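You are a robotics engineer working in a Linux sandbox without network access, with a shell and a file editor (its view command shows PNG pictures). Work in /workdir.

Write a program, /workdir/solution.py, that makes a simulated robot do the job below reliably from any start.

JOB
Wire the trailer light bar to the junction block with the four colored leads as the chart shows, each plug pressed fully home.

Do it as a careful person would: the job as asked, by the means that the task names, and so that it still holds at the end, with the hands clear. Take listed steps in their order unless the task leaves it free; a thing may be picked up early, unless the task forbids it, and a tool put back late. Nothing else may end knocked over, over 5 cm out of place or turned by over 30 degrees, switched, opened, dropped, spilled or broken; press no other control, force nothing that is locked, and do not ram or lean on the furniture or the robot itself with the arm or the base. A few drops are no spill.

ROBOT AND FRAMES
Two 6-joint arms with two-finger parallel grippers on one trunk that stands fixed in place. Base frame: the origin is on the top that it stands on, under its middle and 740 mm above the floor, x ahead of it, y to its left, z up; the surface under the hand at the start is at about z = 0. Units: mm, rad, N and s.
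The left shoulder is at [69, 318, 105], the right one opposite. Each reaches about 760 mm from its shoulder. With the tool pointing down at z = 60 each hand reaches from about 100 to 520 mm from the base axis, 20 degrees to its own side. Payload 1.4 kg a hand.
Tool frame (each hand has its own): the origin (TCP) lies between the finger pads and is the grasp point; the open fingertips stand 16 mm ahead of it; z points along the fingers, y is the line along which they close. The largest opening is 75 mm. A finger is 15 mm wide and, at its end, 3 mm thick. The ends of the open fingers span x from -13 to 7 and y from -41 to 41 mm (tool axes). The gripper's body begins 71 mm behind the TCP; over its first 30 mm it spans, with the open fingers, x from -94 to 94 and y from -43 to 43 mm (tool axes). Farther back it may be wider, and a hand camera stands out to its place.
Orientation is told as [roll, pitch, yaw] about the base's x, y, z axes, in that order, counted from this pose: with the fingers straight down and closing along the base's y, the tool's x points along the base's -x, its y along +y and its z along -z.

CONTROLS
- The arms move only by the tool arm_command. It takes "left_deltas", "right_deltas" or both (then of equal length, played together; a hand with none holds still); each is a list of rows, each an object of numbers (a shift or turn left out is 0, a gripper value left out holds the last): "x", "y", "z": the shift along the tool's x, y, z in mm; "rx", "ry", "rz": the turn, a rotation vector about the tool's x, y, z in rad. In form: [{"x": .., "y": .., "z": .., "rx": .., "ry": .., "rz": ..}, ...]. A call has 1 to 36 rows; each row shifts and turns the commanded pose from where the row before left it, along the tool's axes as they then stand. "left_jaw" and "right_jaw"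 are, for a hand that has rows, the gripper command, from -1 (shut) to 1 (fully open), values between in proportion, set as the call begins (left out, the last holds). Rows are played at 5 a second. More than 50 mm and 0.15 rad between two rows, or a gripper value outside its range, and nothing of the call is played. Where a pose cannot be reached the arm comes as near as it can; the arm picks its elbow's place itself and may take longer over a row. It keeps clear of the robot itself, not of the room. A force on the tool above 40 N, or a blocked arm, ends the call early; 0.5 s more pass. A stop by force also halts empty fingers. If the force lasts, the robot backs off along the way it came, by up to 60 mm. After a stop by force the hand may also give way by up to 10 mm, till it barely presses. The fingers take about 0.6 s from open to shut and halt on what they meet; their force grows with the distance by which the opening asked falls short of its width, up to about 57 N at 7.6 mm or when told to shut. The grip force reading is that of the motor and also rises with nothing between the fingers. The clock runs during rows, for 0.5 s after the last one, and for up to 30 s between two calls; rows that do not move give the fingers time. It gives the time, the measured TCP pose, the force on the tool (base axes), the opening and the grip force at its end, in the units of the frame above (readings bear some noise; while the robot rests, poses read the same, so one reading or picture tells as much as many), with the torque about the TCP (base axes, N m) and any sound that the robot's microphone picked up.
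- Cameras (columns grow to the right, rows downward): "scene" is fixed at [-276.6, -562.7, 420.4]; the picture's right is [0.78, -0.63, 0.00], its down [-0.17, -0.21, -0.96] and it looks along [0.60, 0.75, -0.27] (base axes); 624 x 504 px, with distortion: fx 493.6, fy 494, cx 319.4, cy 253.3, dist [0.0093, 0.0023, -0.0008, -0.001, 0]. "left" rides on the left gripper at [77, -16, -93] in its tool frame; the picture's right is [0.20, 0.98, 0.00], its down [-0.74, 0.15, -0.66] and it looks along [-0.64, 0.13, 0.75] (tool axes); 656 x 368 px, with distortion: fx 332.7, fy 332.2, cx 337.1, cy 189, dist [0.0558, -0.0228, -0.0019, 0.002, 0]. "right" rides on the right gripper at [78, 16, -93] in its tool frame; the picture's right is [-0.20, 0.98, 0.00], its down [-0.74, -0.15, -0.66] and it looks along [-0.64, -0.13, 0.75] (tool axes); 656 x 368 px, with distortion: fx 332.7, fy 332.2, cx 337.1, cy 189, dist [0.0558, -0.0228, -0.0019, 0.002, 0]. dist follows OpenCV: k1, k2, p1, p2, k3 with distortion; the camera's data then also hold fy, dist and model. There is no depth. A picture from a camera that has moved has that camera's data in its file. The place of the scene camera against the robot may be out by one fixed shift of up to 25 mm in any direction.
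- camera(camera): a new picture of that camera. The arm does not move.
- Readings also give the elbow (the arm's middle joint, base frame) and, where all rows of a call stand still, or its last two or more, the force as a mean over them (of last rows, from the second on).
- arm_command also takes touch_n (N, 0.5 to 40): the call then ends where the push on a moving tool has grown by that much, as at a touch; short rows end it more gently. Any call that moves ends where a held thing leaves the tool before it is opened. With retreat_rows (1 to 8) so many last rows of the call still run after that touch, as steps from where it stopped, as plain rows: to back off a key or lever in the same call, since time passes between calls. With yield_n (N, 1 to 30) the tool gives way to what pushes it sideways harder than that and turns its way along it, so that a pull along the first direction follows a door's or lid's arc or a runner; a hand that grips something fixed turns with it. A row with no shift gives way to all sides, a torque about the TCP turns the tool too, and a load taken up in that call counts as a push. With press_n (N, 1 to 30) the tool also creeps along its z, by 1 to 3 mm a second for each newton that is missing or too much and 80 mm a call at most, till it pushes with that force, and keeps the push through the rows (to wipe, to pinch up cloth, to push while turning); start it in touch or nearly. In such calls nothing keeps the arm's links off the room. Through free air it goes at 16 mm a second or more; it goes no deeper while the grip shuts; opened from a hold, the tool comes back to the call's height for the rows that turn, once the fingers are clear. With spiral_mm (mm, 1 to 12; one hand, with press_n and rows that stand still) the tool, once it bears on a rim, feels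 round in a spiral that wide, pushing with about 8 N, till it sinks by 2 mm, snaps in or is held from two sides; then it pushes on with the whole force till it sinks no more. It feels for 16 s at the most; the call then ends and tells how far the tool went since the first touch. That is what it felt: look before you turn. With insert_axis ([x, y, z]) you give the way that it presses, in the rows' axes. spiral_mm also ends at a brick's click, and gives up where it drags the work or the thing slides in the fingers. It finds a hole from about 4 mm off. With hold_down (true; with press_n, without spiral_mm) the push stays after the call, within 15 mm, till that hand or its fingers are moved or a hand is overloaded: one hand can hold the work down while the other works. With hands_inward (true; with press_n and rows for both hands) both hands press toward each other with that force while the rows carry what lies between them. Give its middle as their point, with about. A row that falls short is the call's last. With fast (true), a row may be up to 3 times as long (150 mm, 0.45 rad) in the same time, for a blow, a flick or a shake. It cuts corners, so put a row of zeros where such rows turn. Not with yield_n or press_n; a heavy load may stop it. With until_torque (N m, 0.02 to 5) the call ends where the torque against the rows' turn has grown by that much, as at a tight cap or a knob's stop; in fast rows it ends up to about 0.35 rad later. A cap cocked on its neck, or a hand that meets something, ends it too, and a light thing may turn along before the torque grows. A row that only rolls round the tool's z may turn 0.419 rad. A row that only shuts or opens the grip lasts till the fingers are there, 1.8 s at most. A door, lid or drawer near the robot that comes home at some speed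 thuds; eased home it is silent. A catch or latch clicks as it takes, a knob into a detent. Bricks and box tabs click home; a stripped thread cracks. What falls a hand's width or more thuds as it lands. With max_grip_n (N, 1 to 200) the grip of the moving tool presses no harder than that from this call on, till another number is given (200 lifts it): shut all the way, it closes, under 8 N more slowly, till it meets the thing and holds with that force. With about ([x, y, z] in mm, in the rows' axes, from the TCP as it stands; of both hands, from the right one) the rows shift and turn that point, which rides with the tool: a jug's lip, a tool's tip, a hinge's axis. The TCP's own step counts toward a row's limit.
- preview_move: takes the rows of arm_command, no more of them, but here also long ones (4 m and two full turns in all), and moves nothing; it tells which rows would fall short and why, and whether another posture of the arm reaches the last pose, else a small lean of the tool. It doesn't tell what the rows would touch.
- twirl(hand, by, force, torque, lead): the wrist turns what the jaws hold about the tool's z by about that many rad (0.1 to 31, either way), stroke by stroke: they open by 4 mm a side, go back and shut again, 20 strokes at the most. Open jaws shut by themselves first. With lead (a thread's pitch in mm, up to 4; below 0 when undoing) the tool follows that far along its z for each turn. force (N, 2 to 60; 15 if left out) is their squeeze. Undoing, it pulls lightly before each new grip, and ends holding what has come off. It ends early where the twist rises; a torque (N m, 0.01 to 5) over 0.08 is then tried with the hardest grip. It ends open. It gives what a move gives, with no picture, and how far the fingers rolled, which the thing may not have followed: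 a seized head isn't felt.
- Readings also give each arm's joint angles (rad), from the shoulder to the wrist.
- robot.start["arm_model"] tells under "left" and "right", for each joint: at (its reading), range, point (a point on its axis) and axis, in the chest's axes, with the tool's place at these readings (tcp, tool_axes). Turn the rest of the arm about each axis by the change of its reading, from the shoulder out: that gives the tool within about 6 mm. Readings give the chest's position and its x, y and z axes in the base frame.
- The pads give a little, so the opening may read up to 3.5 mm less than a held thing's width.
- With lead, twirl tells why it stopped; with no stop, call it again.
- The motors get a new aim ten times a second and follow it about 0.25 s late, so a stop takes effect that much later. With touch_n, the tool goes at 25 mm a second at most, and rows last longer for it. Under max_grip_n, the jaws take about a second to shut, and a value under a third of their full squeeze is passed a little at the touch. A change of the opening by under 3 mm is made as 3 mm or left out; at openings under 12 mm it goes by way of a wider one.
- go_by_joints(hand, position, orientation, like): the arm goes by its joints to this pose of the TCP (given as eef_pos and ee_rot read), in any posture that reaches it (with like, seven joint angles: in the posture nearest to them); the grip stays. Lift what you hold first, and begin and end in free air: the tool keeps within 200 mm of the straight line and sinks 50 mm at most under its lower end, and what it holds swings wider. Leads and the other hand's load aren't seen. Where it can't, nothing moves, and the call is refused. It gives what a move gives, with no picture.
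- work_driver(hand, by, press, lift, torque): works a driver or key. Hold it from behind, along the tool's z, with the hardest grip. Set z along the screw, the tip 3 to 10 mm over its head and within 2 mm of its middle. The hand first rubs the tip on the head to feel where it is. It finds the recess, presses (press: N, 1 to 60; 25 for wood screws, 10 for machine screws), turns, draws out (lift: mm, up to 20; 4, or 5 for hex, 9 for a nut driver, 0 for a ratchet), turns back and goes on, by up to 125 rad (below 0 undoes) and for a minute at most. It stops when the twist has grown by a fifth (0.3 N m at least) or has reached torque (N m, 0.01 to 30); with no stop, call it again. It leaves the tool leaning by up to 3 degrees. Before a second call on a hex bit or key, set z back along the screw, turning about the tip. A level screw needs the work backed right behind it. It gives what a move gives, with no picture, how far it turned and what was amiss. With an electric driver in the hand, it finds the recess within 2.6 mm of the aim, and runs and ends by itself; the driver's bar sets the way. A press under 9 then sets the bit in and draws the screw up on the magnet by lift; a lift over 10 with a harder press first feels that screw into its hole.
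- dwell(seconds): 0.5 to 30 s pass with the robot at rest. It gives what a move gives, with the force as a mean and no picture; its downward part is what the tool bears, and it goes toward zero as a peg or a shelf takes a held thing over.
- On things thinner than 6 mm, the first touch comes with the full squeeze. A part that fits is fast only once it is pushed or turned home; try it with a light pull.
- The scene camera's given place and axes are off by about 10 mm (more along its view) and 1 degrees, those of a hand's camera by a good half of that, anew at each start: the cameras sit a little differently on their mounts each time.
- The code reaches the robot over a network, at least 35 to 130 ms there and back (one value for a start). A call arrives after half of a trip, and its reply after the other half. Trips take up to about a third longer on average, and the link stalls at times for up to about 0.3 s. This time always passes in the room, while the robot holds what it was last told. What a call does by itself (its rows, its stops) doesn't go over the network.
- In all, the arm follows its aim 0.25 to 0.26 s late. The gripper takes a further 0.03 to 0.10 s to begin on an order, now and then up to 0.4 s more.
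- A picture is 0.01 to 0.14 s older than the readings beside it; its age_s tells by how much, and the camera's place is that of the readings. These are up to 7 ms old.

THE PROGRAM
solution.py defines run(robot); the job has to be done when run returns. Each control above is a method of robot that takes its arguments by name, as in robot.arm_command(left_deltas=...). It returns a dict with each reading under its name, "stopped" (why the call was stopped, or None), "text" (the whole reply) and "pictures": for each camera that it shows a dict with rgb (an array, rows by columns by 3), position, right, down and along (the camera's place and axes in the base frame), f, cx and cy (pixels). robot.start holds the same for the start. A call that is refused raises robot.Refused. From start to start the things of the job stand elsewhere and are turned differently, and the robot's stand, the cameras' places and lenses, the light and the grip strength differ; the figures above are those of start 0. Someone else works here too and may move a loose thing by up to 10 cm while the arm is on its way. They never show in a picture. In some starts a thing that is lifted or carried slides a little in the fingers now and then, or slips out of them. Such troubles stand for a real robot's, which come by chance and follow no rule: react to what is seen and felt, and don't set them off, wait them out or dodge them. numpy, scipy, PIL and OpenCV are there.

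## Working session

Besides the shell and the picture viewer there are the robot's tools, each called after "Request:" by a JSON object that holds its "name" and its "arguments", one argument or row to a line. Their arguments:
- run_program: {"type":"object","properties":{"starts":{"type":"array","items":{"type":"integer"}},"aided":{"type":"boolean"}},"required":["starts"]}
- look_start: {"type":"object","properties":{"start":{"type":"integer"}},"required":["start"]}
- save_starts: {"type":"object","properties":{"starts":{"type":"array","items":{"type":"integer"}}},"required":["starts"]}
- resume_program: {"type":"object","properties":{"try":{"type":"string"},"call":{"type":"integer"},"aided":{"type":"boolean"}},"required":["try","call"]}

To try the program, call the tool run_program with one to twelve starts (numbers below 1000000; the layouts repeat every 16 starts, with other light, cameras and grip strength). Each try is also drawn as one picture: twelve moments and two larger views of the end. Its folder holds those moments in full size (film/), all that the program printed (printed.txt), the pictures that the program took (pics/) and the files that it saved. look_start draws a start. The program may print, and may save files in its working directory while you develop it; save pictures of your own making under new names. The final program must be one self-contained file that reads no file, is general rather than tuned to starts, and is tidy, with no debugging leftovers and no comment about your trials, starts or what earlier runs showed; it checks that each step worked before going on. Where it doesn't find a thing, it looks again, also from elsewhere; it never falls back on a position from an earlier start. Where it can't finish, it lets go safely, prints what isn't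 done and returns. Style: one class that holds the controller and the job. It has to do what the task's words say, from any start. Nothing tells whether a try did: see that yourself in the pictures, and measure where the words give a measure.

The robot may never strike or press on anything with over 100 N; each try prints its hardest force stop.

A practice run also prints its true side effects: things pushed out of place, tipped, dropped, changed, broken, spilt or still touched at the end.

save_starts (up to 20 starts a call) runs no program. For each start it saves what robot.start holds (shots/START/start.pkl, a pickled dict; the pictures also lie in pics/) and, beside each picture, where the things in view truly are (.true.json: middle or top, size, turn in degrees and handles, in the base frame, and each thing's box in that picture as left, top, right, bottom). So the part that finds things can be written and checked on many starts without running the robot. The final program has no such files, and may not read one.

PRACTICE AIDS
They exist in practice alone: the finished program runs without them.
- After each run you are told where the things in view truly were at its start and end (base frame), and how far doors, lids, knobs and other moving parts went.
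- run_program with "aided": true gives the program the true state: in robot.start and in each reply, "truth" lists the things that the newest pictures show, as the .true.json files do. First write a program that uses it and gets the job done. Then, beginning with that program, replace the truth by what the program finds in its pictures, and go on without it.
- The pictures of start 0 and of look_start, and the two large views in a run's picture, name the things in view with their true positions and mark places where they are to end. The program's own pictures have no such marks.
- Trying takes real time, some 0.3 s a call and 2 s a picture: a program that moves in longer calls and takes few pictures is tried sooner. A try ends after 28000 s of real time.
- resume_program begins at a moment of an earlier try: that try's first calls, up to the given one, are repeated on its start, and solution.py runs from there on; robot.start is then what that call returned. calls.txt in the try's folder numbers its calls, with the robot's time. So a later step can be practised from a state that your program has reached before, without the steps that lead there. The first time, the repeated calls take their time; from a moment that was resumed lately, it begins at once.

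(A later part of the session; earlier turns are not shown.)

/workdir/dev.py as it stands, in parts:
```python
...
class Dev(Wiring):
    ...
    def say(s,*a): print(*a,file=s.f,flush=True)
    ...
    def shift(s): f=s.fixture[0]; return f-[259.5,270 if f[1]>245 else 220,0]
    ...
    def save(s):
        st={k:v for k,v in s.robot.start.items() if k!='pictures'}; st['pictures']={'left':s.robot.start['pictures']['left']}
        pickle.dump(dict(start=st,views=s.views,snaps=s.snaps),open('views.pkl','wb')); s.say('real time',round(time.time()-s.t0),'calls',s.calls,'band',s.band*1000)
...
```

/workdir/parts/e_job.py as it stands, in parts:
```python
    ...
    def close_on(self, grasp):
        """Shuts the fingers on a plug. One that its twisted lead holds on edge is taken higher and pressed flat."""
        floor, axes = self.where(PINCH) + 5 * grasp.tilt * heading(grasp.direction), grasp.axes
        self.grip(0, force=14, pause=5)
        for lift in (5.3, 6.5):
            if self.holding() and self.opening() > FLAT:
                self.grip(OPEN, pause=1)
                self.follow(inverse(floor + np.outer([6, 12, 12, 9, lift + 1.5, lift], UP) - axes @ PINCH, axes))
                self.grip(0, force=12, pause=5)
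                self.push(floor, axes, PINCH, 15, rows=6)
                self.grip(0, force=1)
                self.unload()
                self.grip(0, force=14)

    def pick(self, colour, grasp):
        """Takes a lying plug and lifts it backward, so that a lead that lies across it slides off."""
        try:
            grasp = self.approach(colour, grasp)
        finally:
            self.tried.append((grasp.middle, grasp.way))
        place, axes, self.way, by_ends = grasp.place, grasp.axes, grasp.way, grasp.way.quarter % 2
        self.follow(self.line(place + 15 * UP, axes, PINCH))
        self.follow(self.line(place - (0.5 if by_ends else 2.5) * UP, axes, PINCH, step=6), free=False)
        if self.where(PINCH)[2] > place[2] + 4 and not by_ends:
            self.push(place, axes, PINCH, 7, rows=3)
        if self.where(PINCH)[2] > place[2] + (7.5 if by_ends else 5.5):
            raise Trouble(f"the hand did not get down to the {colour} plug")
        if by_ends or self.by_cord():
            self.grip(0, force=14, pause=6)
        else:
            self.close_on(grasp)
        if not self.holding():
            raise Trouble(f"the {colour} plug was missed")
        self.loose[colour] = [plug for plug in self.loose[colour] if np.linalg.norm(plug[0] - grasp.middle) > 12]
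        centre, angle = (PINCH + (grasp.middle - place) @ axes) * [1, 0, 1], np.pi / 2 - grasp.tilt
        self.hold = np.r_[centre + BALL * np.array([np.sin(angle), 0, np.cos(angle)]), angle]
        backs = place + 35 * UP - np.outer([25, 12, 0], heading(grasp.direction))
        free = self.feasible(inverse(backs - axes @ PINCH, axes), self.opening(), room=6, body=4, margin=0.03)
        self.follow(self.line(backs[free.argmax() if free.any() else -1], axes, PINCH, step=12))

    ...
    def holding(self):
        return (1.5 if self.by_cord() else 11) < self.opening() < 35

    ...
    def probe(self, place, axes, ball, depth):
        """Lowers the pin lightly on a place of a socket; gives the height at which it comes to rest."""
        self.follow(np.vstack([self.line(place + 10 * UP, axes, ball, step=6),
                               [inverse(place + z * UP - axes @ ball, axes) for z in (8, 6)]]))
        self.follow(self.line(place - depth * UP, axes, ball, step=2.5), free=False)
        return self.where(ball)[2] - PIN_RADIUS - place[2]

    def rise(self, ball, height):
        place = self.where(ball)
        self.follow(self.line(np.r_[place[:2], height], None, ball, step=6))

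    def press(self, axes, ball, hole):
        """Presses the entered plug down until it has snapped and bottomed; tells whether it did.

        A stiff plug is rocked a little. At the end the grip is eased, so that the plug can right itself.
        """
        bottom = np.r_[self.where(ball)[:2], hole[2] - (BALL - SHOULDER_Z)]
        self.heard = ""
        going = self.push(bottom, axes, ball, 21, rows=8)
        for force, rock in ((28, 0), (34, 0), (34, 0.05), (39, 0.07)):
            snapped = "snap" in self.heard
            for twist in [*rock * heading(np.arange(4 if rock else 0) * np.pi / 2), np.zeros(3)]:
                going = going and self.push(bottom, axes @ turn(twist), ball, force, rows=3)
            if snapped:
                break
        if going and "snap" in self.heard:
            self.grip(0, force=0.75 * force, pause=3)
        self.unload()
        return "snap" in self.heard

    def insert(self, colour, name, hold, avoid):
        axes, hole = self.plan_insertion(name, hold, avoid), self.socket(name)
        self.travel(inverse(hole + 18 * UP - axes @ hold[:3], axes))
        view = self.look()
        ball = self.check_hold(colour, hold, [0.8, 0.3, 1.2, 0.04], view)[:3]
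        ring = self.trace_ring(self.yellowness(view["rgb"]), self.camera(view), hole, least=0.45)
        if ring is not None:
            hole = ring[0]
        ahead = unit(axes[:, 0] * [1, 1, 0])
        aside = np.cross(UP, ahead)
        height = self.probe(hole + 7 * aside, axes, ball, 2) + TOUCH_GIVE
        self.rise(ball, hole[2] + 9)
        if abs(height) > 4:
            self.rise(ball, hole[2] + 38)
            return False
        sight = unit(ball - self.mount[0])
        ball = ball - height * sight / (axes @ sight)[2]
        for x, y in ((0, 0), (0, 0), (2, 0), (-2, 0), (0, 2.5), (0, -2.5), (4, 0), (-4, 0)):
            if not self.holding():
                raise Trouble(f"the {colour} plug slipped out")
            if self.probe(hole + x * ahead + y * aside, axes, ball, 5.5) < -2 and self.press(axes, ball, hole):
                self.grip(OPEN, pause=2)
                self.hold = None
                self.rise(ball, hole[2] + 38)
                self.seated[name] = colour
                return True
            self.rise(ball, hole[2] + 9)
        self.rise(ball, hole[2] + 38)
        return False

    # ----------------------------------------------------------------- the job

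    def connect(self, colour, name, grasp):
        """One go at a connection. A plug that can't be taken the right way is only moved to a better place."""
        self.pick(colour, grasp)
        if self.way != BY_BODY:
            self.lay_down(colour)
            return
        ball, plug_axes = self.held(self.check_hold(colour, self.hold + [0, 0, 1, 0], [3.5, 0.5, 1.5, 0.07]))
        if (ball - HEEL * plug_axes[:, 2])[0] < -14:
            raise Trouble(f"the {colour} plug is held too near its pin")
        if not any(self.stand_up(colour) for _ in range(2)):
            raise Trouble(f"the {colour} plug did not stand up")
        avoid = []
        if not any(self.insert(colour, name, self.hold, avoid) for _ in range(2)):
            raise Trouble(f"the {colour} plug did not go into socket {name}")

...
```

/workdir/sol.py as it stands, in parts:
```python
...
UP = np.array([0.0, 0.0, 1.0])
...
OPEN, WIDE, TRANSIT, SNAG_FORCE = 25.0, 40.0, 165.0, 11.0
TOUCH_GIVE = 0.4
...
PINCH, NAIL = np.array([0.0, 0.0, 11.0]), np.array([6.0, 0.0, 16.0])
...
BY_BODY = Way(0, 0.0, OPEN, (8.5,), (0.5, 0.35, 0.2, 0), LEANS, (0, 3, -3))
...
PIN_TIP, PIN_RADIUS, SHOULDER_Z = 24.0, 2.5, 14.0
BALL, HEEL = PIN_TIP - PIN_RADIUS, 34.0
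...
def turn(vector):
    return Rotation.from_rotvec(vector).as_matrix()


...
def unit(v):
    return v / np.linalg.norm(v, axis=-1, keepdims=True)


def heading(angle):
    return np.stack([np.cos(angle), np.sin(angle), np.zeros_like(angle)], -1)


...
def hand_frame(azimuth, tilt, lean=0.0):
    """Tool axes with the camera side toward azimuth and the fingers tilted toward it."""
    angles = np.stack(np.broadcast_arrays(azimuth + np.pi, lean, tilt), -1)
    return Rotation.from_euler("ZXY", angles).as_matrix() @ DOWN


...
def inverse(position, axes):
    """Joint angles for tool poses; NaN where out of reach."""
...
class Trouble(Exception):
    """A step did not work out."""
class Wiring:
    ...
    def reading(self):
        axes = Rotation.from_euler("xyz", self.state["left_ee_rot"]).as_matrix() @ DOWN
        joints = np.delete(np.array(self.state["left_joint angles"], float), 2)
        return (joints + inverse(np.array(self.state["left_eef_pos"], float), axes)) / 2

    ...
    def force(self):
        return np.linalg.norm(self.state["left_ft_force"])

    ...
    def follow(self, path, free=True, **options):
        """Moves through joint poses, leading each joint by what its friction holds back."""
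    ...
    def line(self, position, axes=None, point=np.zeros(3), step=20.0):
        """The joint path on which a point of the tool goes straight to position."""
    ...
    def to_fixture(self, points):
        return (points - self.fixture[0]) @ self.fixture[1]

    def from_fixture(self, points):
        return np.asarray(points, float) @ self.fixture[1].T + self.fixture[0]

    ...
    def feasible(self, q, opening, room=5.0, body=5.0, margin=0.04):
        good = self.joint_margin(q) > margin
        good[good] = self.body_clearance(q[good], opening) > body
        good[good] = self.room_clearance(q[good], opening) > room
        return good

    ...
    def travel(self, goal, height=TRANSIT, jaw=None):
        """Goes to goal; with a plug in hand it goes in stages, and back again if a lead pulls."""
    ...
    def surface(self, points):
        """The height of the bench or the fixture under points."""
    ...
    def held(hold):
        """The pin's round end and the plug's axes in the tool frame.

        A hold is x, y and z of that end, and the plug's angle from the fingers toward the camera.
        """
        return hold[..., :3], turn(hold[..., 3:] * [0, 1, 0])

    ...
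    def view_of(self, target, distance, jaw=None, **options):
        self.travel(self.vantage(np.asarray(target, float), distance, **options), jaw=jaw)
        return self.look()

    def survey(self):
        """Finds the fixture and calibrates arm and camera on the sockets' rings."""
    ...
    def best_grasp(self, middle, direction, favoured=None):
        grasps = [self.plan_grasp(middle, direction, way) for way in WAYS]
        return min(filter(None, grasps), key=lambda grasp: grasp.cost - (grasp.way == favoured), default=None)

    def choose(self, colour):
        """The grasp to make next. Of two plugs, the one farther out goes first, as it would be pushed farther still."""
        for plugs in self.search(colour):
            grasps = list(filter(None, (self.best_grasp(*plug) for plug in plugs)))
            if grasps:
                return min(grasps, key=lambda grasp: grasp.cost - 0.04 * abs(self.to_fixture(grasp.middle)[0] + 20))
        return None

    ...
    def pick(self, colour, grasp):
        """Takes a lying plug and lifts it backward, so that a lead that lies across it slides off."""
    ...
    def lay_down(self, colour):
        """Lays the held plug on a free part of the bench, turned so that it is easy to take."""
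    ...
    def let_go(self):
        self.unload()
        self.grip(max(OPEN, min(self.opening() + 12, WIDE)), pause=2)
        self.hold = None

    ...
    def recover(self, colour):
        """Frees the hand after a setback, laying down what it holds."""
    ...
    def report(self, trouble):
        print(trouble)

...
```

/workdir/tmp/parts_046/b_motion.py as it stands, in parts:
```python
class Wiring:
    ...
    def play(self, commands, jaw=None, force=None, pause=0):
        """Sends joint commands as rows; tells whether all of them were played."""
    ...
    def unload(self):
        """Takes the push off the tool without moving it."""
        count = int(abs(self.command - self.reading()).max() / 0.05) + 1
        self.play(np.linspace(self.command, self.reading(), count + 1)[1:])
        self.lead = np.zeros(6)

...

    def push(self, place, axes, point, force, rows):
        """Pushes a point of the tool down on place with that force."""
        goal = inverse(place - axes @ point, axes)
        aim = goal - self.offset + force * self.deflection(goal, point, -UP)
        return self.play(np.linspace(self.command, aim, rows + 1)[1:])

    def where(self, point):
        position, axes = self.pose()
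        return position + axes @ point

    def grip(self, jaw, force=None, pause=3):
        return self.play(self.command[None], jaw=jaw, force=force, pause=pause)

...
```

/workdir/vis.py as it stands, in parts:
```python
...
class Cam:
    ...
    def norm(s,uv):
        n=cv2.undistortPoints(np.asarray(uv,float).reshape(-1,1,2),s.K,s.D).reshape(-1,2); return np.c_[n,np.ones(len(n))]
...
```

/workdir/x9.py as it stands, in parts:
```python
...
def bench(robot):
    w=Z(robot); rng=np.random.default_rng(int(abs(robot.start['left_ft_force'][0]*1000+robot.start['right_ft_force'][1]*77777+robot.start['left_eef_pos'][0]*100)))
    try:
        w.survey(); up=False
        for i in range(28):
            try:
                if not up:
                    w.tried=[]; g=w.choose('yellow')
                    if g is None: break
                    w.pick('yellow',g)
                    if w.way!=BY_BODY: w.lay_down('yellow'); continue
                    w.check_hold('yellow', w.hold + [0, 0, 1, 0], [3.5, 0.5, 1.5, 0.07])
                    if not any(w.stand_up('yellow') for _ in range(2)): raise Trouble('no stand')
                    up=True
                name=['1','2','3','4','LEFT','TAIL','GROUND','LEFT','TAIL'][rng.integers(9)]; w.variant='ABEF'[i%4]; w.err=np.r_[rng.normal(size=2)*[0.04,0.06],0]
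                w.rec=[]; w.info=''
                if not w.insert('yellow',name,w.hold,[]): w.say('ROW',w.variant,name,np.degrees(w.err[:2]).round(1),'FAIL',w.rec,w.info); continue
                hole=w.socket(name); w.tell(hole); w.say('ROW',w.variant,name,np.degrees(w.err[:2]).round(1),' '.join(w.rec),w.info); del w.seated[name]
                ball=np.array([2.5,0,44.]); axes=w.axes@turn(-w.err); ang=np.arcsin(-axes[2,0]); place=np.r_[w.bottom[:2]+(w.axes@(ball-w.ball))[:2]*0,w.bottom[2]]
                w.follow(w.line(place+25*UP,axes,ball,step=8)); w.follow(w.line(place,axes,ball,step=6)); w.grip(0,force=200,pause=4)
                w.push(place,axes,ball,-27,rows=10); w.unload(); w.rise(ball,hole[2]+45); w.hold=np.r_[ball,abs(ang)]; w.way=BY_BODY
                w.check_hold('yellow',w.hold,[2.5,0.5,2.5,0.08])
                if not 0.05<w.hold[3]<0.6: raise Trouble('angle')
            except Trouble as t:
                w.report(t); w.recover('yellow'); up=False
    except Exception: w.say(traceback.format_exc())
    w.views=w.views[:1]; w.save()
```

```bash
cd /workdir; grep -h "^ROW" runs/049_start*/log.txt | sed 's/  */ /g' | sort -k2,2 -s | cut -c5-110 | awk '{print}' | sed -e 's/ True True//' -e 's/rest \[[^]]*\]//' | head -150; grep -h -c TROUBLE runs/049_start*/log.txt
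```

```text
A TAIL [-3.1 8.1] 61/7 55/2 55/2 55/2 55/2 n4 g0 slid 0.0 F 31 
A 4 [ 2.8 -5.6] 57/5 55/5 55/5 55/5 55/3 n2 g0 slid -0.0 F 28 
A 1 [-0.8 -4.3] 60/5 55/5 55/3 55/3 55/3 n2 g0 slid 0.5 F 27 
A LEFT [-1.6 -1.3] 61/2 55/2 54/1 54/1 54/1 n1 g0 slid 0.3 F 24 
A LEFT [1.5 5.6] 61/6 54/1 54/1 54/1 54/1 n4 g0 slid 0.1 F 32 
A 1 [4.1 1.3] 60/3 55/3 55/3 55/3 55/3 n1 g0 slid -0.2 F 24 
A 3 [-1.3 3.4] 61/6 54/1 54/1 54/1 54/1 n3 g0 slid 3.3 F 28 
A GROUND [-2.6 -7. ] 62/6 55/3 55/2 55/2 55/2 n3 g0 slid 3.3 F 29 
A GROUND [3.8 4.3] 61/3 55/3 54/0 54/0 54/0 n1 g0 slid 0.9 F 27 
A 3 [-2. -1.2] 60/1 54/1 54/1 54/1 54/1 n1 g0 slid 5.2 F 20 
A LEFT [-1.7 2.4] 61/3 55/3 54/1 54/1 54/1 n1 g0 slid 4.1 F 24 
A TAIL [-3.1 -1.3] 61/4 55/4 55/4 55/4 55/3 n1 g0 slid 0.2 F 24 
A 3 [-1.1 2.8] 60/2 55/2 54/1 54/1 54/1 n1 g0 slid 0.2 F 23 
A GROUND [ 5.1 -0.6] 61/5 55/5 55/5 55/5 55/3 n1 g0 slid 0.0 F 24 
A LEFT [ 4.6 -1.6] 60/5 55/4 55/4 55/3 55/3 n3 g0 slid 0.1 F 29 
A 2 [-2. 0.3] 60/2 55/2 54/1 54/1 54/0 n1 g0 slid 0.9 F 23 
A 3 [ 0.1 -3. ] FAIL ['61/12', '60/13', '60/13', '60/13'] n4 g0 slid 0.0 F 32  False 
A 1 [-0.4 -4.9] 61/5 55/2 55/2 55/2 55/2 n3 g0 slid 0.0 F 29 
A TAIL [0.3 6.1] 62/7 54/0 54/0 54/0 54/0 n4 g0 slid 0.1 F 33 
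A LEFT [ 0.3 -2.1] 62/1 54/1 54/0 54/0 54/0 n2 g0 slid 3.5 F 27 
A TAIL [-1.4 -3.9] 62/5 55/2 55/2 55/2 55/2 n3 g0 slid 3.6 F 27 
A LEFT [-4.4 0.9] 62/4 55/3 55/4 55/4 55/4 n3 g0 slid 8.6 F 25 
A 2 [-2.9 -4.4] 61/5 55/2 55/2 55/2 55/2 n3 g0 slid 0.2 F 27 
A LEFT [ 0.5 -2.6] 60/1 54/1 54/0 54/0 54/0 n1 g0 slid 1.1 F 24 
A LEFT [-2.1 -4.3] 61/4 55/4 55/4 55/3 55/3 n1 g0 slid 0.0 F 25 
A GROUND [-3.8 -2. ] 61/4 55/4 55/4 55/4 55/3 n1 g0 slid -0.0 F 24 
A GROUND [-1.4 4.6] 61/3 55/3 55/3 55/3 55/2 n1 g0 slid 0.2 F 25 
A 2 [2. 2.9] 61/3 55/3 55/3 55/3 55/2 n1 g0 slid 0.0 F 24 
A TAIL [ 1.8 -3.7] 61/3 55/3 55/3 55/3 55/3 n1 g0 slid 0.1 F 25 
A 1 [-0.3 0.3] 60/1 54/0 54/0 54/0 54/0 n1 g0 slid -0.0 F 23 
A 1 [-0.3 -1. ] 60/3 55/4 55/4 55/3 55/2 n1 g0 slid 0.0 F 24 
A TAIL [2.9 0.6] 61/2 55/2 55/2 55/2 55/2 n1 g0 slid 4.1 F 22 
A LEFT [-1.1 1.7] 61/2 54/1 54/1 54/1 54/1 n1 g0 slid 0.1 F 25 
B LEFT [-0.2 -0.9] 61/2 55/2 54/2 54/2 54/2 n1 g0 slid 0.9 F 22 
B LEFT [-3.2 -1.3] 61/3 55/2 55/2 55/2 55/2 n1 g0 slid 0.1 F 24 
B LEFT [-0. 0.7] 60/1 54/1 54/0 54/0 54/0 n1 g0 slid 0.0 F 24 
B 3 [ 4.2 -2.6] 60/4 55/4 55/3 55/3 55/3 n1 g0 slid 0.3 F 24 
B LEFT [ 1.5 -2.4] 60/1 54/1 54/1 54/1 54/1 n1 g0 slid -0.2 F 24 
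B LEFT [-0. -3.8] 61/4 55/4 55/3 55/2 55/2 n1 g0 slid 0.6 F 24 
B 4 [-0.5 -0.9] 61/3 55/3 55/3 55/3 55/3 n1 g0 slid 0.7 F 26 
B GROUND [-1.4 2.7] 62/3 55/3 54/1 54/1 54/1 n1 g0 slid 2.2 F 25 
B 1 [ 0.6 -1. ] 61/3 55/3 55/3 55/3 55/2 n1 g0 slid 3.1 F 22 
B 1 [-0.6 5.2] 61/7 54/0 54/0 54/0 54/0 n4 g0 slid 0.1 F 33 
B LEFT [0.9 1.5] 61/2 54/2 54/0 54/0 54/0 n1 g0 slid 3.1 F 25 
B 3 [1.1 1.1] 60/2 55/2 54/0 54/0 54/0 n1 g0 slid 0.7 F 23 
B 2 [-0.2 0.6] 60/3 55/3 55/3 55/3 55/3 n1 g0 slid 0.0 F 24 
B 2 [ 2.5 -3.8] 60/4 55/5 55/4 55/4 55/3 n1 g0 slid 0.1 F 24 
B TAIL [-2.7 4.5] 61/4 55/4 55/4 55/4 55/3 n1 g0 slid 0.2 F 25 
B LEFT [-1.2 -0.8] 61/2 54/1 54/0 54/0 54/0 n1 g0 slid 1.0 F 24 
B 4 [2.8 0.7] 61/3 55/3 55/2 55/2 55/2 n1 g0 slid 1.1 F 23 
B TAIL [ 1. -7.8] 57/5 55/5 55/5 55/3 55/3 n4 g0 slid 0.0 F 5  True False
B LEFT [0.7 5. ] 62/5 54/0 54/0 54/0 54/0 n3 g0 slid 0.5 F 29 
B TAIL [-0.6 3.1] 62/5 54/1 54/0 54/0 54/0 n3 g0 slid 2.0 F 28 
B 4 [-1.7 -0.4] 61/2 54/2 54/1 54/1 54/1 n2 g0 slid 0.6 F 30 
B 2 [-0.1 5.2] 62/4 54/0 54/0 54/0 54/0 n3 g0 slid 1.6 F 26 
B LEFT [0.1 2.1] 63/3 54/0 54/0 54/0 54/0 n3 g0 slid 3.2 F 27 
B TAIL [ 0.8 -2.8] 61/1 54/1 54/1 54/0 54/0 n2 g0 slid 0.0 F 28 
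B 2 [-2.7 -4.2] 60/4 55/4 55/4 55/4 55/3 n1 g0 slid 0.0 F 24 
B TAIL [-4.8 0.5] 61/6 55/4 55/4 55/4 55/3 n3 g0 slid -0.1 F 29 
B 1 [-4.1 1.3] 60/6 55/5 55/5 55/5 55/4 n1 g0 slid 0.3 F 23 
B TAIL [-2.6 4.4] 61/7 55/3 55/2 55/2 55/2 n4 g0 slid 0.7 F 32 
B 1 [3.9 1.7] 60/3 55/4 55/3 55/3 55/3 n1 g0 slid 0.0 F 24 
B 1 [-4.2 -3.1] 61/5 55/5 55/5 55/5 55/3 n1 g0 slid 0.5 F 23 
B 4 [-1.7 3.6] 61/4 55/4 55/4 55/4 55/4 n1 g0 slid -0.2 F 25 
B LEFT [-2. 4.8] 61/6 55/5 54/0 54/0 54/0 n1 g0 slid 2.0 F 24 
B 1 [1.5 0.5] 60/1 54/1 54/1 54/0 54/0 n1 g0 slid 3.2 F 22 
E 2 [0. 0.9] 61/1 54/1 54/1 54/1 54/1 n2 g24 slid 3.7 F 24 
E TAIL [0.2 5.8] 61/5 54/0 54/0 54/0 54/0 n2 g28 slid 5.3 F 26 
E 3 [-1.3 4. ] 61/2 55/2 54/1 54/1 54/1 n2 g18 slid 3.6 F 24 
E 1 [2.5 2. ] 60/4 55/4 54/2 54/2 54/1 n2 g18 slid 4.6 F 23 
E 2 [ 1. -0.1] 60/0 54/0 54/0 54/0 54/0 n2 g18 slid 5.3 F 24 
E 1 [3.5 1.9] 60/6 55/5 55/3 55/3 55/3 n2 g18 slid 5.9 F 23 
E TAIL [-1.1 5.1] 61/7 54/0 54/0 54/1 54/1 n4 g18 slid 10.6 F 27 
E 2 [ 1.7 -0.1] 61/2 55/2 55/2 55/2 55/1 n2 g21 slid 3.5 F 27 
E 3 [-1.6 -0.3] 61/0 54/0 54/1 54/1 54/1 n2 g28 slid 7.3 F 26 
E 2 [ 0.8 -0.7] 61/1 54/1 54/0 54/0 54/0 n2 g28 slid 4.4 F 27 
E 4 [ 0.8 -4.8] 61/5 55/5 54/0 54/0 54/0 n2 g24 slid 7.7 F 26 
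E TAIL [ 0.3 -1.8] 62/3 54/2 54/0 54/0 54/0 n2 g28 slid 4.0 F 29 
E GROUND [-3.1 -2. ] 62/6 55/4 55/3 55/3 55/3 n2 g28 slid 5.1 F 30 
E 4 [ 2. -0.7] 60/2 55/2 54/1 54/1 54/1 n2 g18 slid 4.5 F 24 
E TAIL [3.7 3.4] 61/6 55/5 55/2 55/3 55/3 n2 g18 slid 7.1 F 26 
E 2 [-0.7 -2.5] 60/3 55/3 54/0 54/0 54/0 n2 g15 slid 2.3 F 26 
E 1 [-1.9 -1.6] 60/2 55/2 54/1 54/1 54/1 n2 g18 slid 3.0 F 26 
E TAIL [ 0.2 -2.6] 60/2 55/2 55/2 55/2 55/2 n2 g18 slid 3.6 F 27 
E TAIL [1.1 0.2] 61/3 55/3 54/0 54/0 54/0 n2 g18 slid 8.8 F 26 
E TAIL [ 3.2 -1.7] 60/6 55/4 55/3 55/3 55/3 n4 g18 slid 8.4 F 31 
E 3 [-0.1 4.8] 61/7 54/0 54/1 54/0 54/0 n4 g18 slid 11.4 F 21 
E 2 [-0.3 -0.8] 61/2 55/3 55/2 55/2 55/2 n2 g18 slid 5.8 F 22 
E LEFT [-0.3 4.4] 62/7 54/0 54/1 54/1 54/1 n4 g24 slid 13.0 F 27 
E 4 [-2.6 5.6] 62/6 55/2 55/3 55/3 55/3 n3 g18 slid 6.6 F 21 
E 4 [-0.3 -1.3] 62/2 54/1 54/1 54/1 54/1 n2 g18 slid 10.6 F 21 
E 1 [-0.4 1.1] 62/2 54/1 54/0 54/0 54/0 n2 g18 slid 4.0 F 22 
E TAIL [ 1.3 -0.8] 62/2 55/2 54/0 54/1 54/1 n2 g18 slid 11.5 F 22 
E 4 [-0.8 -3.2] 61/4 55/4 54/1 54/1 54/1 n2 g18 slid 7.4 F 22 
E TAIL [-1.1 -1. ] 60/2 55/2 54/1 54/1 54/1 n2 g18 slid 10.5 F 25 
E TAIL [2.3 2.7] 61/4 55/4 54/1 54/1 54/1 n2 g18 slid 5.8 F 27 
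E 3 [2.5 2.1] 60/2 55/2 54/1 54/1 54/1 n2 g18 slid 4.3 F 24 
E LEFT [ 0.2 -1. ] 60/3 55/3 54/0 54/0 54/0 n2 g18 slid 4.9 F 26 
E TAIL [1.1 7.7] 61/8 55/3 55/3 55/4 56/4 n4 g21 slid 3.9 F 30 
E 3 [ 1.9 -1.6] 60/3 55/3 54/1 54/1 54/1 n2 g18 slid 4.5 F 23 
E 1 [0.3 1.4] 60/2 54/0 54/0 54/0 54/0 n2 g15 slid 0.3 F 30 
E 3 [-3.1 -3.4] 61/8 55/3 55/3 55/4 55/3 n4 g28 slid 8.6 F 7 
F GROUND [-3.1 3.1] 61/5 55/3 55/3 55/3 55/3 n2 g21 slid 7.3 F 22 
F 1 [-1.6 0.4] 60/2 54/1 55/2 55/2 55/2 n2 g28 slid 5.6 F 22 
F TAIL [-1.1 2.5] 60/3 55/2 54/0 54/0 54/1 n2 g18 slid 9.2 F 22 
F 4 [ 1.7 -0.3] 60/3 55/2 54/0 54/1 54/1 n2 g18 slid 5.8 F 20 
F GROUND [-1.9 2.3] 60/4 55/3 54/1 54/1 54/1 n2 g18 slid 5.7 F 23 
F LEFT [ 1.6 -1.9] 61/2 55/2 54/1 54/2 54/1 n2 g18 slid 9.0 F 22 
F 2 [ 0.9 -4.9] 60/4 55/4 54/0 54/0 54/0 n2 g15 slid 11.1 F 14 
F 4 [-0.4 1.4] 61/4 55/3 54/0 54/0 54/0 n2 g28 slid 6.9 F 24 
F LEFT [-0. 3.2] 61/1 54/1 55/1 55/2 55/2 n2 g21 slid 12.6 F 24 
F LEFT [ 2.5 -0. ] 62/2 54/2 54/0 54/1 54/1 n2 g28 slid 6.8 F 25 
F 1 [-2.4 7. ] 61/7 55/2 55/2 55/2 55/2 n4 g28 slid 4.7 F 27 
F LEFT [ 0.1 -0.7] 61/1 54/0 54/1 54/1 54/1 n2 g28 slid 10.9 F 24 
F GROUND [-2. 1.2] 60/2 55/2 55/3 55/3 55/2 n2 g18 slid 7.8 F 23 
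F LEFT [-0.6 -5.3] 61/8 55/5 55/5 55/5 55/3 n4 g0 slid 0.0 F 6  True False
F 4 [-0.1 -4.8] 60/6 55/3 54/1 54/1 54/1 n4 g18 slid 8.4 F 23 
F TAIL [-1.1 -3.7] 61/2 56/1 56/1 56/1 57/3 n2 g0 slid 0.0 F 5  True False
F 4 [-1.7 -0.9] 60/3 55/3 55/2 54/1 54/1 n2 g24 slid 4.1 F 26 
F 1 [-4. 2.6] 60/4 55/3 55/3 55/3 55/2 n2 g18 slid 7.1 F 22 
F LEFT [-1.9 2. ] 60/3 55/2 55/2 55/2 55/1 n2 g28 slid 5.2 F 25 
F TAIL [-0.3 0.3] 61/1 54/0 55/1 55/1 55/1 n2 g18 slid 10.9 F 22 
F TAIL [-0.5 -2.9] 62/5 55/3 55/1 55/2 55/2 n3 g18 slid 11.2 F 20 
F GROUND [-0.4 -0.3] 62/2 55/2 54/1 54/1 54/1 n2 g18 slid 12.2 F 21 
F 1 [ 6.1 -4. ] FAIL ['60/11', '60/13', '60/13', '60/13'] n4 g0 slid 0.0 F 30  False 
F 1 [0.5 5.9] 61/9 54/0 54/0 54/0 54/0 n4 g24 slid 6.5 F 23 
F 4 [-2.6 -4.3] 61/4 55/4 55/3 55/3 55/3 n2 g18 slid 10.2 F 16 
F LEFT [-2.5 3.3] 62/4 55/4 55/3 55/3 55/2 n2 g18 slid 13.3 F 20 
F LEFT [-2.2 -6.8] 61/6 55/5 55/2 55/2 55/1 n2 g18 slid 8.9 F 23 
F TAIL [ 3.4 -1. ] 60/3 55/3 54/1 54/1 54/2 n2 g18 slid 9.0 F 22 
F LEFT [-4.4 0.3] 61/4 55/5 55/4 55/4 55/4 n2 g18 slid 11.9 F 21 
F LEFT [ 0.2 -3.1] 62/6 54/1 55/1 55/2 55/2 n4 g18 slid 13.2 F 24 
F GROUND [ 2.3 -2.6] 61/6 55/5 54/1 54/1 54/1 n2 g18 slid 7.0 F 22 
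F LEFT [-3.8 -1.3] 61/3 55/3 55/4 55/3 55/3 n2 g18 slid 12.3 F 22 
F 3 [-0.2 -3.5] 60/4 55/4 54/0 54/0 54/0 n2 g18 slid 7.5 F 20 
F 3 [1.7 0.4] 60/2 55/2 54/1 54/1 54/1 n2 g18 slid 6.7 F 21 
4
8
2
2
0
10
```

```bash
cd /workdir && grep -B7 -A6 "stopped" runs/049_start34/log.txt | grep -v LOOK | sed 's/  */ /g' | cut -c1-230 | head -64; grep -h TROUBLE runs/049_start*/log.txt | sort | uniq -c
```

```text
 . 3 push<press t 312.7 p [417.3 404.3 71.7] lag [ 0. 142. 116. 59. -112. -1.] F [0.1, 1.2, 32.1] o 12.9 59.3 
 . 3 push<press t 313.9 p [415. 405.3 71.3] lag [ -3. 135. 130. 95. -108. -24.] F [2.1, -0.1, 32.7] o 12.9 58.6 
 . 3 push<press t 315.0 p [416.9 407.2 71.8] lag [ -6. 152. 97. 60. -98. -4.] F [-1.9, -0.2, 30.1] o 12.9 58.9 
 . 3 push<press t 316.2 p [419.9 404.9 71.7] lag [ 18. 147. 105. 26. -90. 30.] F [-3.2, 3.7, 31.1] o 12.9 59.2 
 . 3 push<press t 317.4 p [417.4 404.3 70.5] lag [ 18. 135. 128. 66. -116. -6.] F [0.9, 3.7, 32.7] o 12.9 59.0 
 . 3 push<press t 318.5 p [417.3 405.5 70.4] lag [ -3. 145. 105. 71. -127. -8.] F [-2.6, -0.6, 31.0] o 12.9 58.8 
 . 3 push<press t 319.7 p [414.3 406.9 69.8] lag [ -4. 156. 146. 142. -125. -26.] F [2.6, 0.3, 38.3] o 13.3 58.8 
 . 3 push<press t 320.9 p [421. 410.6 76.9] lag [0. 0. 0. 0. 0. 0.] F [0.0, -0.1, 5.6] o 13.3 58.9 ['heard: snap', 'stopped in row 3 (left hand): the force on the tool passed its limit at 40 N (the readings are from after the stop
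 . 4 push<press t 322.4 p [422.1 408.6 77.1] lag [ 11. 13. -21. 26. 11. 5.] F [-3.2, 0.9, 0.4] o 13.3 59.1 
 . 1 grip<insert t 323.8 p [416.9 405.3 70.7] lag [ 6. -5. -19. 1. 11. 2.] F [-1.5, 0.3, -1.0] o 25.2 0.0 
 . 9 rise<insert t 326.2 p [412.5 404.3 115.2] lag [ 3. -23. -20. -3. 7. -1.] F [-0.3, 0.1, -0.9] o 25.2 0.1 
--
 PROBE h -0.1 off -1.0 -0.5 F 4.8
 . 2 rise<insert t 593.9 p [425.6 311.2 92.9] lag [ -3. -11. -11. 3. 4. -2.] F [0.6, -0.3, -0.8] o 12.9 59.3 
 . 3 probe<probe t 595.1 p [419.9 312.1 90.8] lag [-4. 10. 12. -7. -4. -4.] F [-0.5, 0.3, 0.0] o 12.9 59.0 
 . 5 probe<probe t 596.6 p [420.5 311.1 83.7] lag [ 3. 13. 25. -21. 7. 6.] F [1.1, 0.6, 4.6] o 13.3 59.3 
 PROBE h -3.4 off 0.7 1.0 F 4.6
 . 8 push<press t 598.9 p [419.1 309.8 77.7] lag [ -1. 91. 73. 26. -48. 3.] F [-0.6, 1.1, 21.1] o 13.3 58.8 
 . 3 push<press t 600.4 p [420. 311.5 75.9] lag [0. 0. 0. 0. 0. 0.] F [-0.2, -0.1, 4.5] o 12.9 59.1 ['heard: snap', 'stopped in row 3 (left hand): the force on the tool passed its limit at 40 N (the readings are from after the sto
 . 4 push<press t 602.1 p [420.3 311.2 76.7] lag [ 0. -0. 1. -2. 0. 3.] F [-0.4, 0.0, 2.7] o 12.9 59.0 
 . 1 grip<insert t 603.5 p [420. 311.1 76.7] lag [ 0. -1. 2. -4. 1. 3.] F [0.3, -0.2, 0.0] o 25.2 0.2 
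 . 8 rise<insert t 605.7 p [417.3 311.4 118.8] lag [ 1. -18. -15. -2. -0. 0.] F [-1.0, 0.1, -1.6] o 25.2 0.1 
--
 . 3 push<press t 1059.3 p [404.9 305.7 70.2] lag [ 3. 117. 110. 167. -138. -0.] F [-0.1, 1.4, 27.5] o 12.9 58.7 
 . 3 push<press t 1060.5 p [404.3 306.1 68.9] lag [ 5. 139. 135. 206. -168. 0.] F [1.3, 1.2, 32.1] o 12.9 59.2 
 . 3 push<press t 1061.6 p [402.9 307.9 68.3] lag [ -7. 129. 148. 239. -170. -18.] F [2.4, -1.7, 34.1] o 12.9 59.1 
 . 3 push<press t 1062.8 p [405.2 308.2 68.1] lag [ -0. 139. 122. 198. -153. 9.] F [-1.7, -0.2, 32.2] o 12.9 59.1 
 . 3 push<press t 1064.0 p [406.2 304.7 67.9] lag [ 21. 144. 121. 175. -154. 34.] F [-0.7, 4.0, 31.8] o 12.9 58.9 
 . 3 push<press t 1065.2 p [404.9 305.6 66.8] lag [ 17. 131. 144. 223. -176. 1.] F [3.5, 1.4, 34.9] o 13.3 59.0 
 . 3 push<press t 1066.3 p [405.6 307.7 66.9] lag [ -3. 140. 119. 230. -194. -2.] F [-1.7, 1.0, 30.5] o 12.9 59.2 
 . 3 push<press t 1067.9 p [411. 309.8 74.9] lag [0. 0. 0. 0. 0. 0.] F [-1.5, -0.3, 5.3] o 13.3 58.6 ['stopped in row 3 (left hand): the force on the tool passed its limit at 40 N (the readings are from after the stop); the comman
 . 4 push<press t 1069.4 p [412.4 307.8 75.6] lag [10. 2. -6. 14. 11. 14.] F [-1.7, 1.8, 1.1] o 13.3 58.9 
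 . 3 rise<insert t 1070.7 p [412.8 308.4 76.6] lag [ 4. -24. -44. 50. 4. -2.] F [1.2, 2.1, -7.6] o 13.3 58.9 
 . 5 probe<probe t 1072.2 p [412.8 307.9 75.9] lag [ 12. -11. -9. 27. 17. 1.] F [0.5, 0.8, -1.2] o 12.9 59.2 
--
 . 3 push<press t 1076.8 p [405.9 307.4 66.3] lag [ 3. 112. 102. 178. -137. 2.] F [0.3, 0.9, 28.4] o 12.9 58.8 
 . 3 push<press t 1077.9 p [405.2 307.3 65.9] lag [ 3. 137. 125. 217. -169. 0.] F [2.6, 0.3, 36.5] o 12.9 58.8 
 . 3 push<press t 1079.1 p [404.4 309.6 65.7] lag [ -3. 126. 144. 247. -163. -22.] F [5.3, 0.0, 36.5] o 12.9 58.7 
 . 3 push<press t 1080.2 p [406.4 309.6 65.3] lag [ -2. 141. 108. 215. -155. 10.] F [-1.1, 0.2, 33.1] o 12.9 59.2 ['heard: snap']
 . 3 push<press t 1081.4 p [407.1 306.4 65.3] lag [ 18. 148. 105. 193. -162. 26.] F [-1.6, 4.1, 33.7] o 12.9 59.1 
 . 3 push<press t 1082.6 p [405.1 306.4 64. ] lag [ 11. 127. 139. 227. -182. -3.] F [4.6, 2.0, 37.0] o 12.9 59.2 
 . 3 push<press t 1083.7 p [405.9 308.2 64.6] lag [ -7. 144. 106. 242. -197. -10.] F [-1.3, -0.4, 33.0] o 12.9 58.9 
 . 3 push<press t 1085.1 p [412. 310.5 73.2] lag [0. 0. 0. 0. 0. 0.] F [-2.2, 0.0, 4.8] o 12.9 59.4 ['stopped in row 3 (left hand): the force on the tool passed its limit at 42 N (the readings are from after the stop); the command
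 . 4 push<press t 1086.6 p [413.4 309. 73.9] lag [ 8. 1. -4. 8. 8. 4.] F [-1.0, 0.6, 3.0] o 12.9 59.1 
 . 1 grip<insert t 1087.9 p [407.3 308.9 66.9] lag [ 6. -16. -4. -16. 8. 2.] F [-1.1, 0.9, 0.0] o 25.2 0.0 
 . 9 rise<insert t 1090.2 p [401.2 309.9 109.1] lag [ 5. -33. -13. -16. 7. 0.] F [-0.3, -0.9, -1.1] o 25.2 0.1 
      3 TROUBLE angle
      1 TROUBLE none found
      2 TROUBLE the hand did not get down to the yellow plug
      3 TROUBLE the yellow plug does not sit well in the fingers
      3 TROUBLE the yellow plug is not where it was
      1 TROUBLE the yellow plug is out of reach
      7 TROUBLE the yellow plug slipped out
      6 TROUBLE the yellow plug was missed
```

```bash
cd /workdir && grep -h -o "stopped in row.*" runs/049_start34/log.txt | head -2; grep -rh -o "stopped in row 3 (left hand): the force[^']*" runs/0[0-2]*/*.txt 2>/dev/null | head -2; grep -n "force on the tool passed" runs/049_start34/calls.txt | head -2 | cut -c1-600; grep -A12 "stopped in row 3" runs/049_start34/log.txt | sed -n 1,14p | sed 's/  */ /g' | cut -c1-150
```

```text
stopped in row 3 (left hand): the force on the tool passed its limit at 40 N (the readings are from after the stop); the commanded pose is now the measured one']
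stopped in row 3 (left hand): the force on the tool passed its limit at 40 N (the readings are from after the stop); the commanded pose is now the measured one']
stopped in row 3 (left hand): the force on the tool passed its limit at 40 N (the readings are from after the stop); the commanded pose is now the measured one
 . 3 push<press t 320.9 p [421. 410.6 76.9] lag [0. 0. 0. 0. 0. 0.] F [0.0, -0.1, 5.6] o 13.3 58.9 ['heard: snap', 'stopped in row 3 (left hand): the 
 LOOK 27 tell
 LOOK 27 tell
 . 4 push<press t 322.4 p [422.1 408.6 77.1] lag [ 11. 13. -21. 26. 11. 5.] F [-3.2, 0.9, 0.4] o 13.3 59.1 
 LOOK 27 tell
 . 1 grip<insert t 323.8 p [416.9 405.3 70.7] lag [ 6. -5. -19. 1. 11. 2.] F [-1.5, 0.3, -1.0] o 25.2 0.0 
 . 9 rise<insert t 326.2 p [412.5 404.3 115.2] lag [ 3. -23. -20. -3. 7. -1.] F [-0.3, 0.1, -0.9] o 25.2 0.1 
DONE yellow LEFT az 260 t 326.2
 LOOK 27 tell
ROW F LEFT [-0.6 -5.3] 61/8 55/5 55/5 55/5 55/3 n4 g0 slid 0.0 F 6 rest [-3.2, 0.9, 0.4] True False
 . 3 bench<run t 327.4 p [415.5 408.6 92.5] lag [ -2. -5. -5. -16. 3. -7.] F [2.9, 0.7, 1.0] o 25.2 0.0 
 . 3 bench<run t 328.6 p [418.2 408.7 72.3] lag [ 7. -17. 2. -14. 14. -2.] F [4.0, 0.5, 1.2] o 25.2 0.0 
 . 1 grip<bench t 330.4 p [421.5 408.6 71.1] lag [ 3. -17. -4. 6. 12. -2.] F [1.5, 0.6, -0.3] o 12.9 58.8 
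--
```

```bash
cd /workdir && python - <<'E'
p='parts/e_job.py'; s=open(p).read()
old=s[s.index('    def press(self'):s.index('    def insert(self')]
new='''    def press(self, axes, ball, hole):
        """Presses the entered plug down until it snaps, rocking it if it is stiff; tells whether it did.

        Then the grip is eased until the fingers slide down the plug, which lets it settle squarely on its shoulder.
        """
        bottom = np.r_[self.where(ball)[:2], hole[2] - (BALL - SHOULDER_Z)]
        self.heard = ""
        for force, rock in ((21, 0), (28, 0), (34, 0), (34, 0.05), (38, 0.07)):
            for twist in rock * heading(np.arange(4 if rock else 1) * np.pi / 2):
                self.push(bottom, axes @ turn(twist), ball, force)
            if "snap" in self.heard:
                break
        if "snap" in self.heard and any(self.push(bottom, axes, ball, force) for force in (34, 31, 28)):
            level = self.where(ball)[2]
            for squeeze in (27, 22, 18, 15):
                if self.where(ball)[2] > level - 3:
                    self.grip(0, force=squeeze)
        self.unload()
        return "snap" in self.heard

'''
s=s.replace(old,new)
old=s[s.index('        if abs(height) > 4:'):s.index('    # ----------------------------------------------------------------- the job')]
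new='''        sight = unit(ball - self.mount[0])
        ball = ball - height * sight / (axes @ sight)[2]
        for x, y in ((0, 0), (0, 0), (2, 0), (-2, 0), (0, 2.5), (0, -2.5), (4, 0), (-4, 0)) if abs(height) < 4 else ():
            self.rise(ball, hole[2] + 9)
            if not self.holding():
                raise Trouble(f"the {colour} plug slipped out")
            if self.probe(hole + x * ahead + y * aside, axes, ball, 5.5) < -2:
                if self.press(axes, ball, hole):
                    self.grip(OPEN, pause=2)
                    self.hold, self.seated[name] = None, colour
                break
        self.rise(ball, hole[2] + 38)
        return name in self.seated

'''
s=s.replace(old,new)
s=s.replace('''        height = self.probe(hole + 7 * aside, axes, ball, 2) + TOUCH_GIVE
        self.rise(ball, hole[2] + 9)
''','''        height = self.probe(hole + 7 * aside, axes, ball, 2) + TOUCH_GIVE
''')
s=s.replace("self.push(floor, axes, PINCH, 15, rows=6)","self.push(floor, axes, PINCH, 15)").replace("self.push(place, axes, PINCH, 7, rows=3)","self.push(place, axes, PINCH, 7)")
s=s.replace("self.insert(colour, name, self.hold, avoid) for _ in range(2)","self.insert(colour, name, self.hold, avoid) for _ in range(3)")
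open(p,'w').write(s)
p='parts/b_motion.py'; s=open(p).read()
s=s.replace("def push(self, place, axes, point, force, rows):","def push(self, place, axes, point, force):")
s=s.replace('''        return self.play(np.linspace(self.command, aim, rows + 1)[1:])''','''        return self.play(np.linspace(self.command, aim, 3 + int(abs(aim - self.command).max() / 0.02))[1:])''')
open(p,'w').write(s)
E
sh build.sh; sed -n '/def insert/,/the job$/p' parts/e_job.py
```

```text
    def insert(self, colour, name, hold, avoid):
        axes, hole = self.plan_insertion(name, hold, avoid), self.socket(name)
        self.travel(inverse(hole + 18 * UP - axes @ hold[:3], axes))
        view = self.look()
        ball = self.check_hold(colour, hold, [0.8, 0.3, 1.2, 0.04], view)[:3]
        ring = self.trace_ring(self.yellowness(view["rgb"]), self.camera(view), hole, least=0.45)
        if ring is not None:
            hole = ring[0]
        ahead = unit(axes[:, 0] * [1, 1, 0])
        aside = np.cross(UP, ahead)
        height = self.probe(hole + 7 * aside, axes, ball, 2) + TOUCH_GIVE
        sight = unit(ball - self.mount[0])
        ball = ball - height * sight / (axes @ sight)[2]
        for x, y in ((0, 0), (0, 0), (2, 0), (-2, 0), (0, 2.5), (0, -2.5), (4, 0), (-4, 0)) if abs(height) < 4 else ():
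            self.rise(ball, hole[2] + 9)
            if not self.holding():
                raise Trouble(f"the {colour} plug slipped out")
            if self.probe(hole + x * ahead + y * aside, axes, ball, 5.5) < -2:
                if self.press(axes, ball, hole):
                    self.grip(OPEN, pause=2)
                    self.hold, self.seated[name] = None, colour
                break
        self.rise(ball, hole[2] + 38)
        return name in self.seated

    # ----------------------------------------------------------------- the job
```

```bash
cd /workdir && cat > x10.py <<'E'
import sol
from dev import *
class Z(Dev):
    def snap(s,*a): pass
def bench(robot):
    w=Z(robot); rng=np.random.default_rng(int(abs(robot.start['left_ft_force'][0]*1000+robot.start['right_ft_force'][1]*77777+robot.start['left_eef_pos'][0]*100)))
    try:
        w.survey(); w.snaps.append(dict(state=pickle.dumps({'bench':w.bench}))); g=None
        for i in range(10):
            try:
                w.tried=[] if g is None else [(g.middle,None)]
                g=g or w.choose('white')
                if g is None: break
                g0,g=g,None; w.pick('white',g0)
                if w.way!=BY_BODY: w.lay_down('white'); continue
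                ball,pa=w.held(w.hold); pinch=ball-BALL*pa[:,2]
                for _ in range(500):
                    u,v,d=rng.uniform(86,150),rng.uniform(-170,30),rng.uniform(0,2*np.pi)
                    place=w.from_fixture([u,v,35]); axes=hand_frame(d,0.5)
                    ends=place+np.outer([-30,-15,0,12,24],heading(d))
                    ok=all(w.surface(ends+o).max()<w.fixture[0][2]+30 for o in 9*heading(np.arange(4)*np.pi/2)) and (w.surface(ends[:2])>20).all()
                    if ok and w.feasible(inverse(place+np.outer([0,40],UP)-axes@pinch,np.array([axes]*2)),OPEN,room=-1.5,margin=0.08).all(): break
                w.travel(inverse(place+40*UP-axes@pinch,axes)); w.follow(w.line(place,axes,pinch,step=8),free=False); w.let_go(); n=len(w.views)
                for k in range(5):
                    try: w.view_of(place+np.r_[rng.normal(size=2)*45,0],290,jaw=OPEN,height=150,azimuth=rng.uniform(1.5,4.7))
                    except Trouble: pass
                T=[np.array(t['centre'])+w.shift() for v in w.views[n:] for t in v['truth'] if 'white bullet' in t['name']]
                c=min(T,key=lambda c:np.linalg.norm(c-place)); w.say('CASE',n,w.to_fixture(c).round(),round(np.degrees(d)))
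                w.snaps.append(dict(first=n,centre=c,direction=d))
                if c[2]>20: g=w.best_grasp(c,d)
            except Trouble as t:
                w.report(t); w.recover('white')
    except Exception: w.say(traceback.format_exc())
    w.save()
E
cat > solution.py <<'E'
import sys; sys.path.insert(0,'/workdir')
from x10 import *
def run(robot): bench(robot)
E
```

```text
(no output)
```

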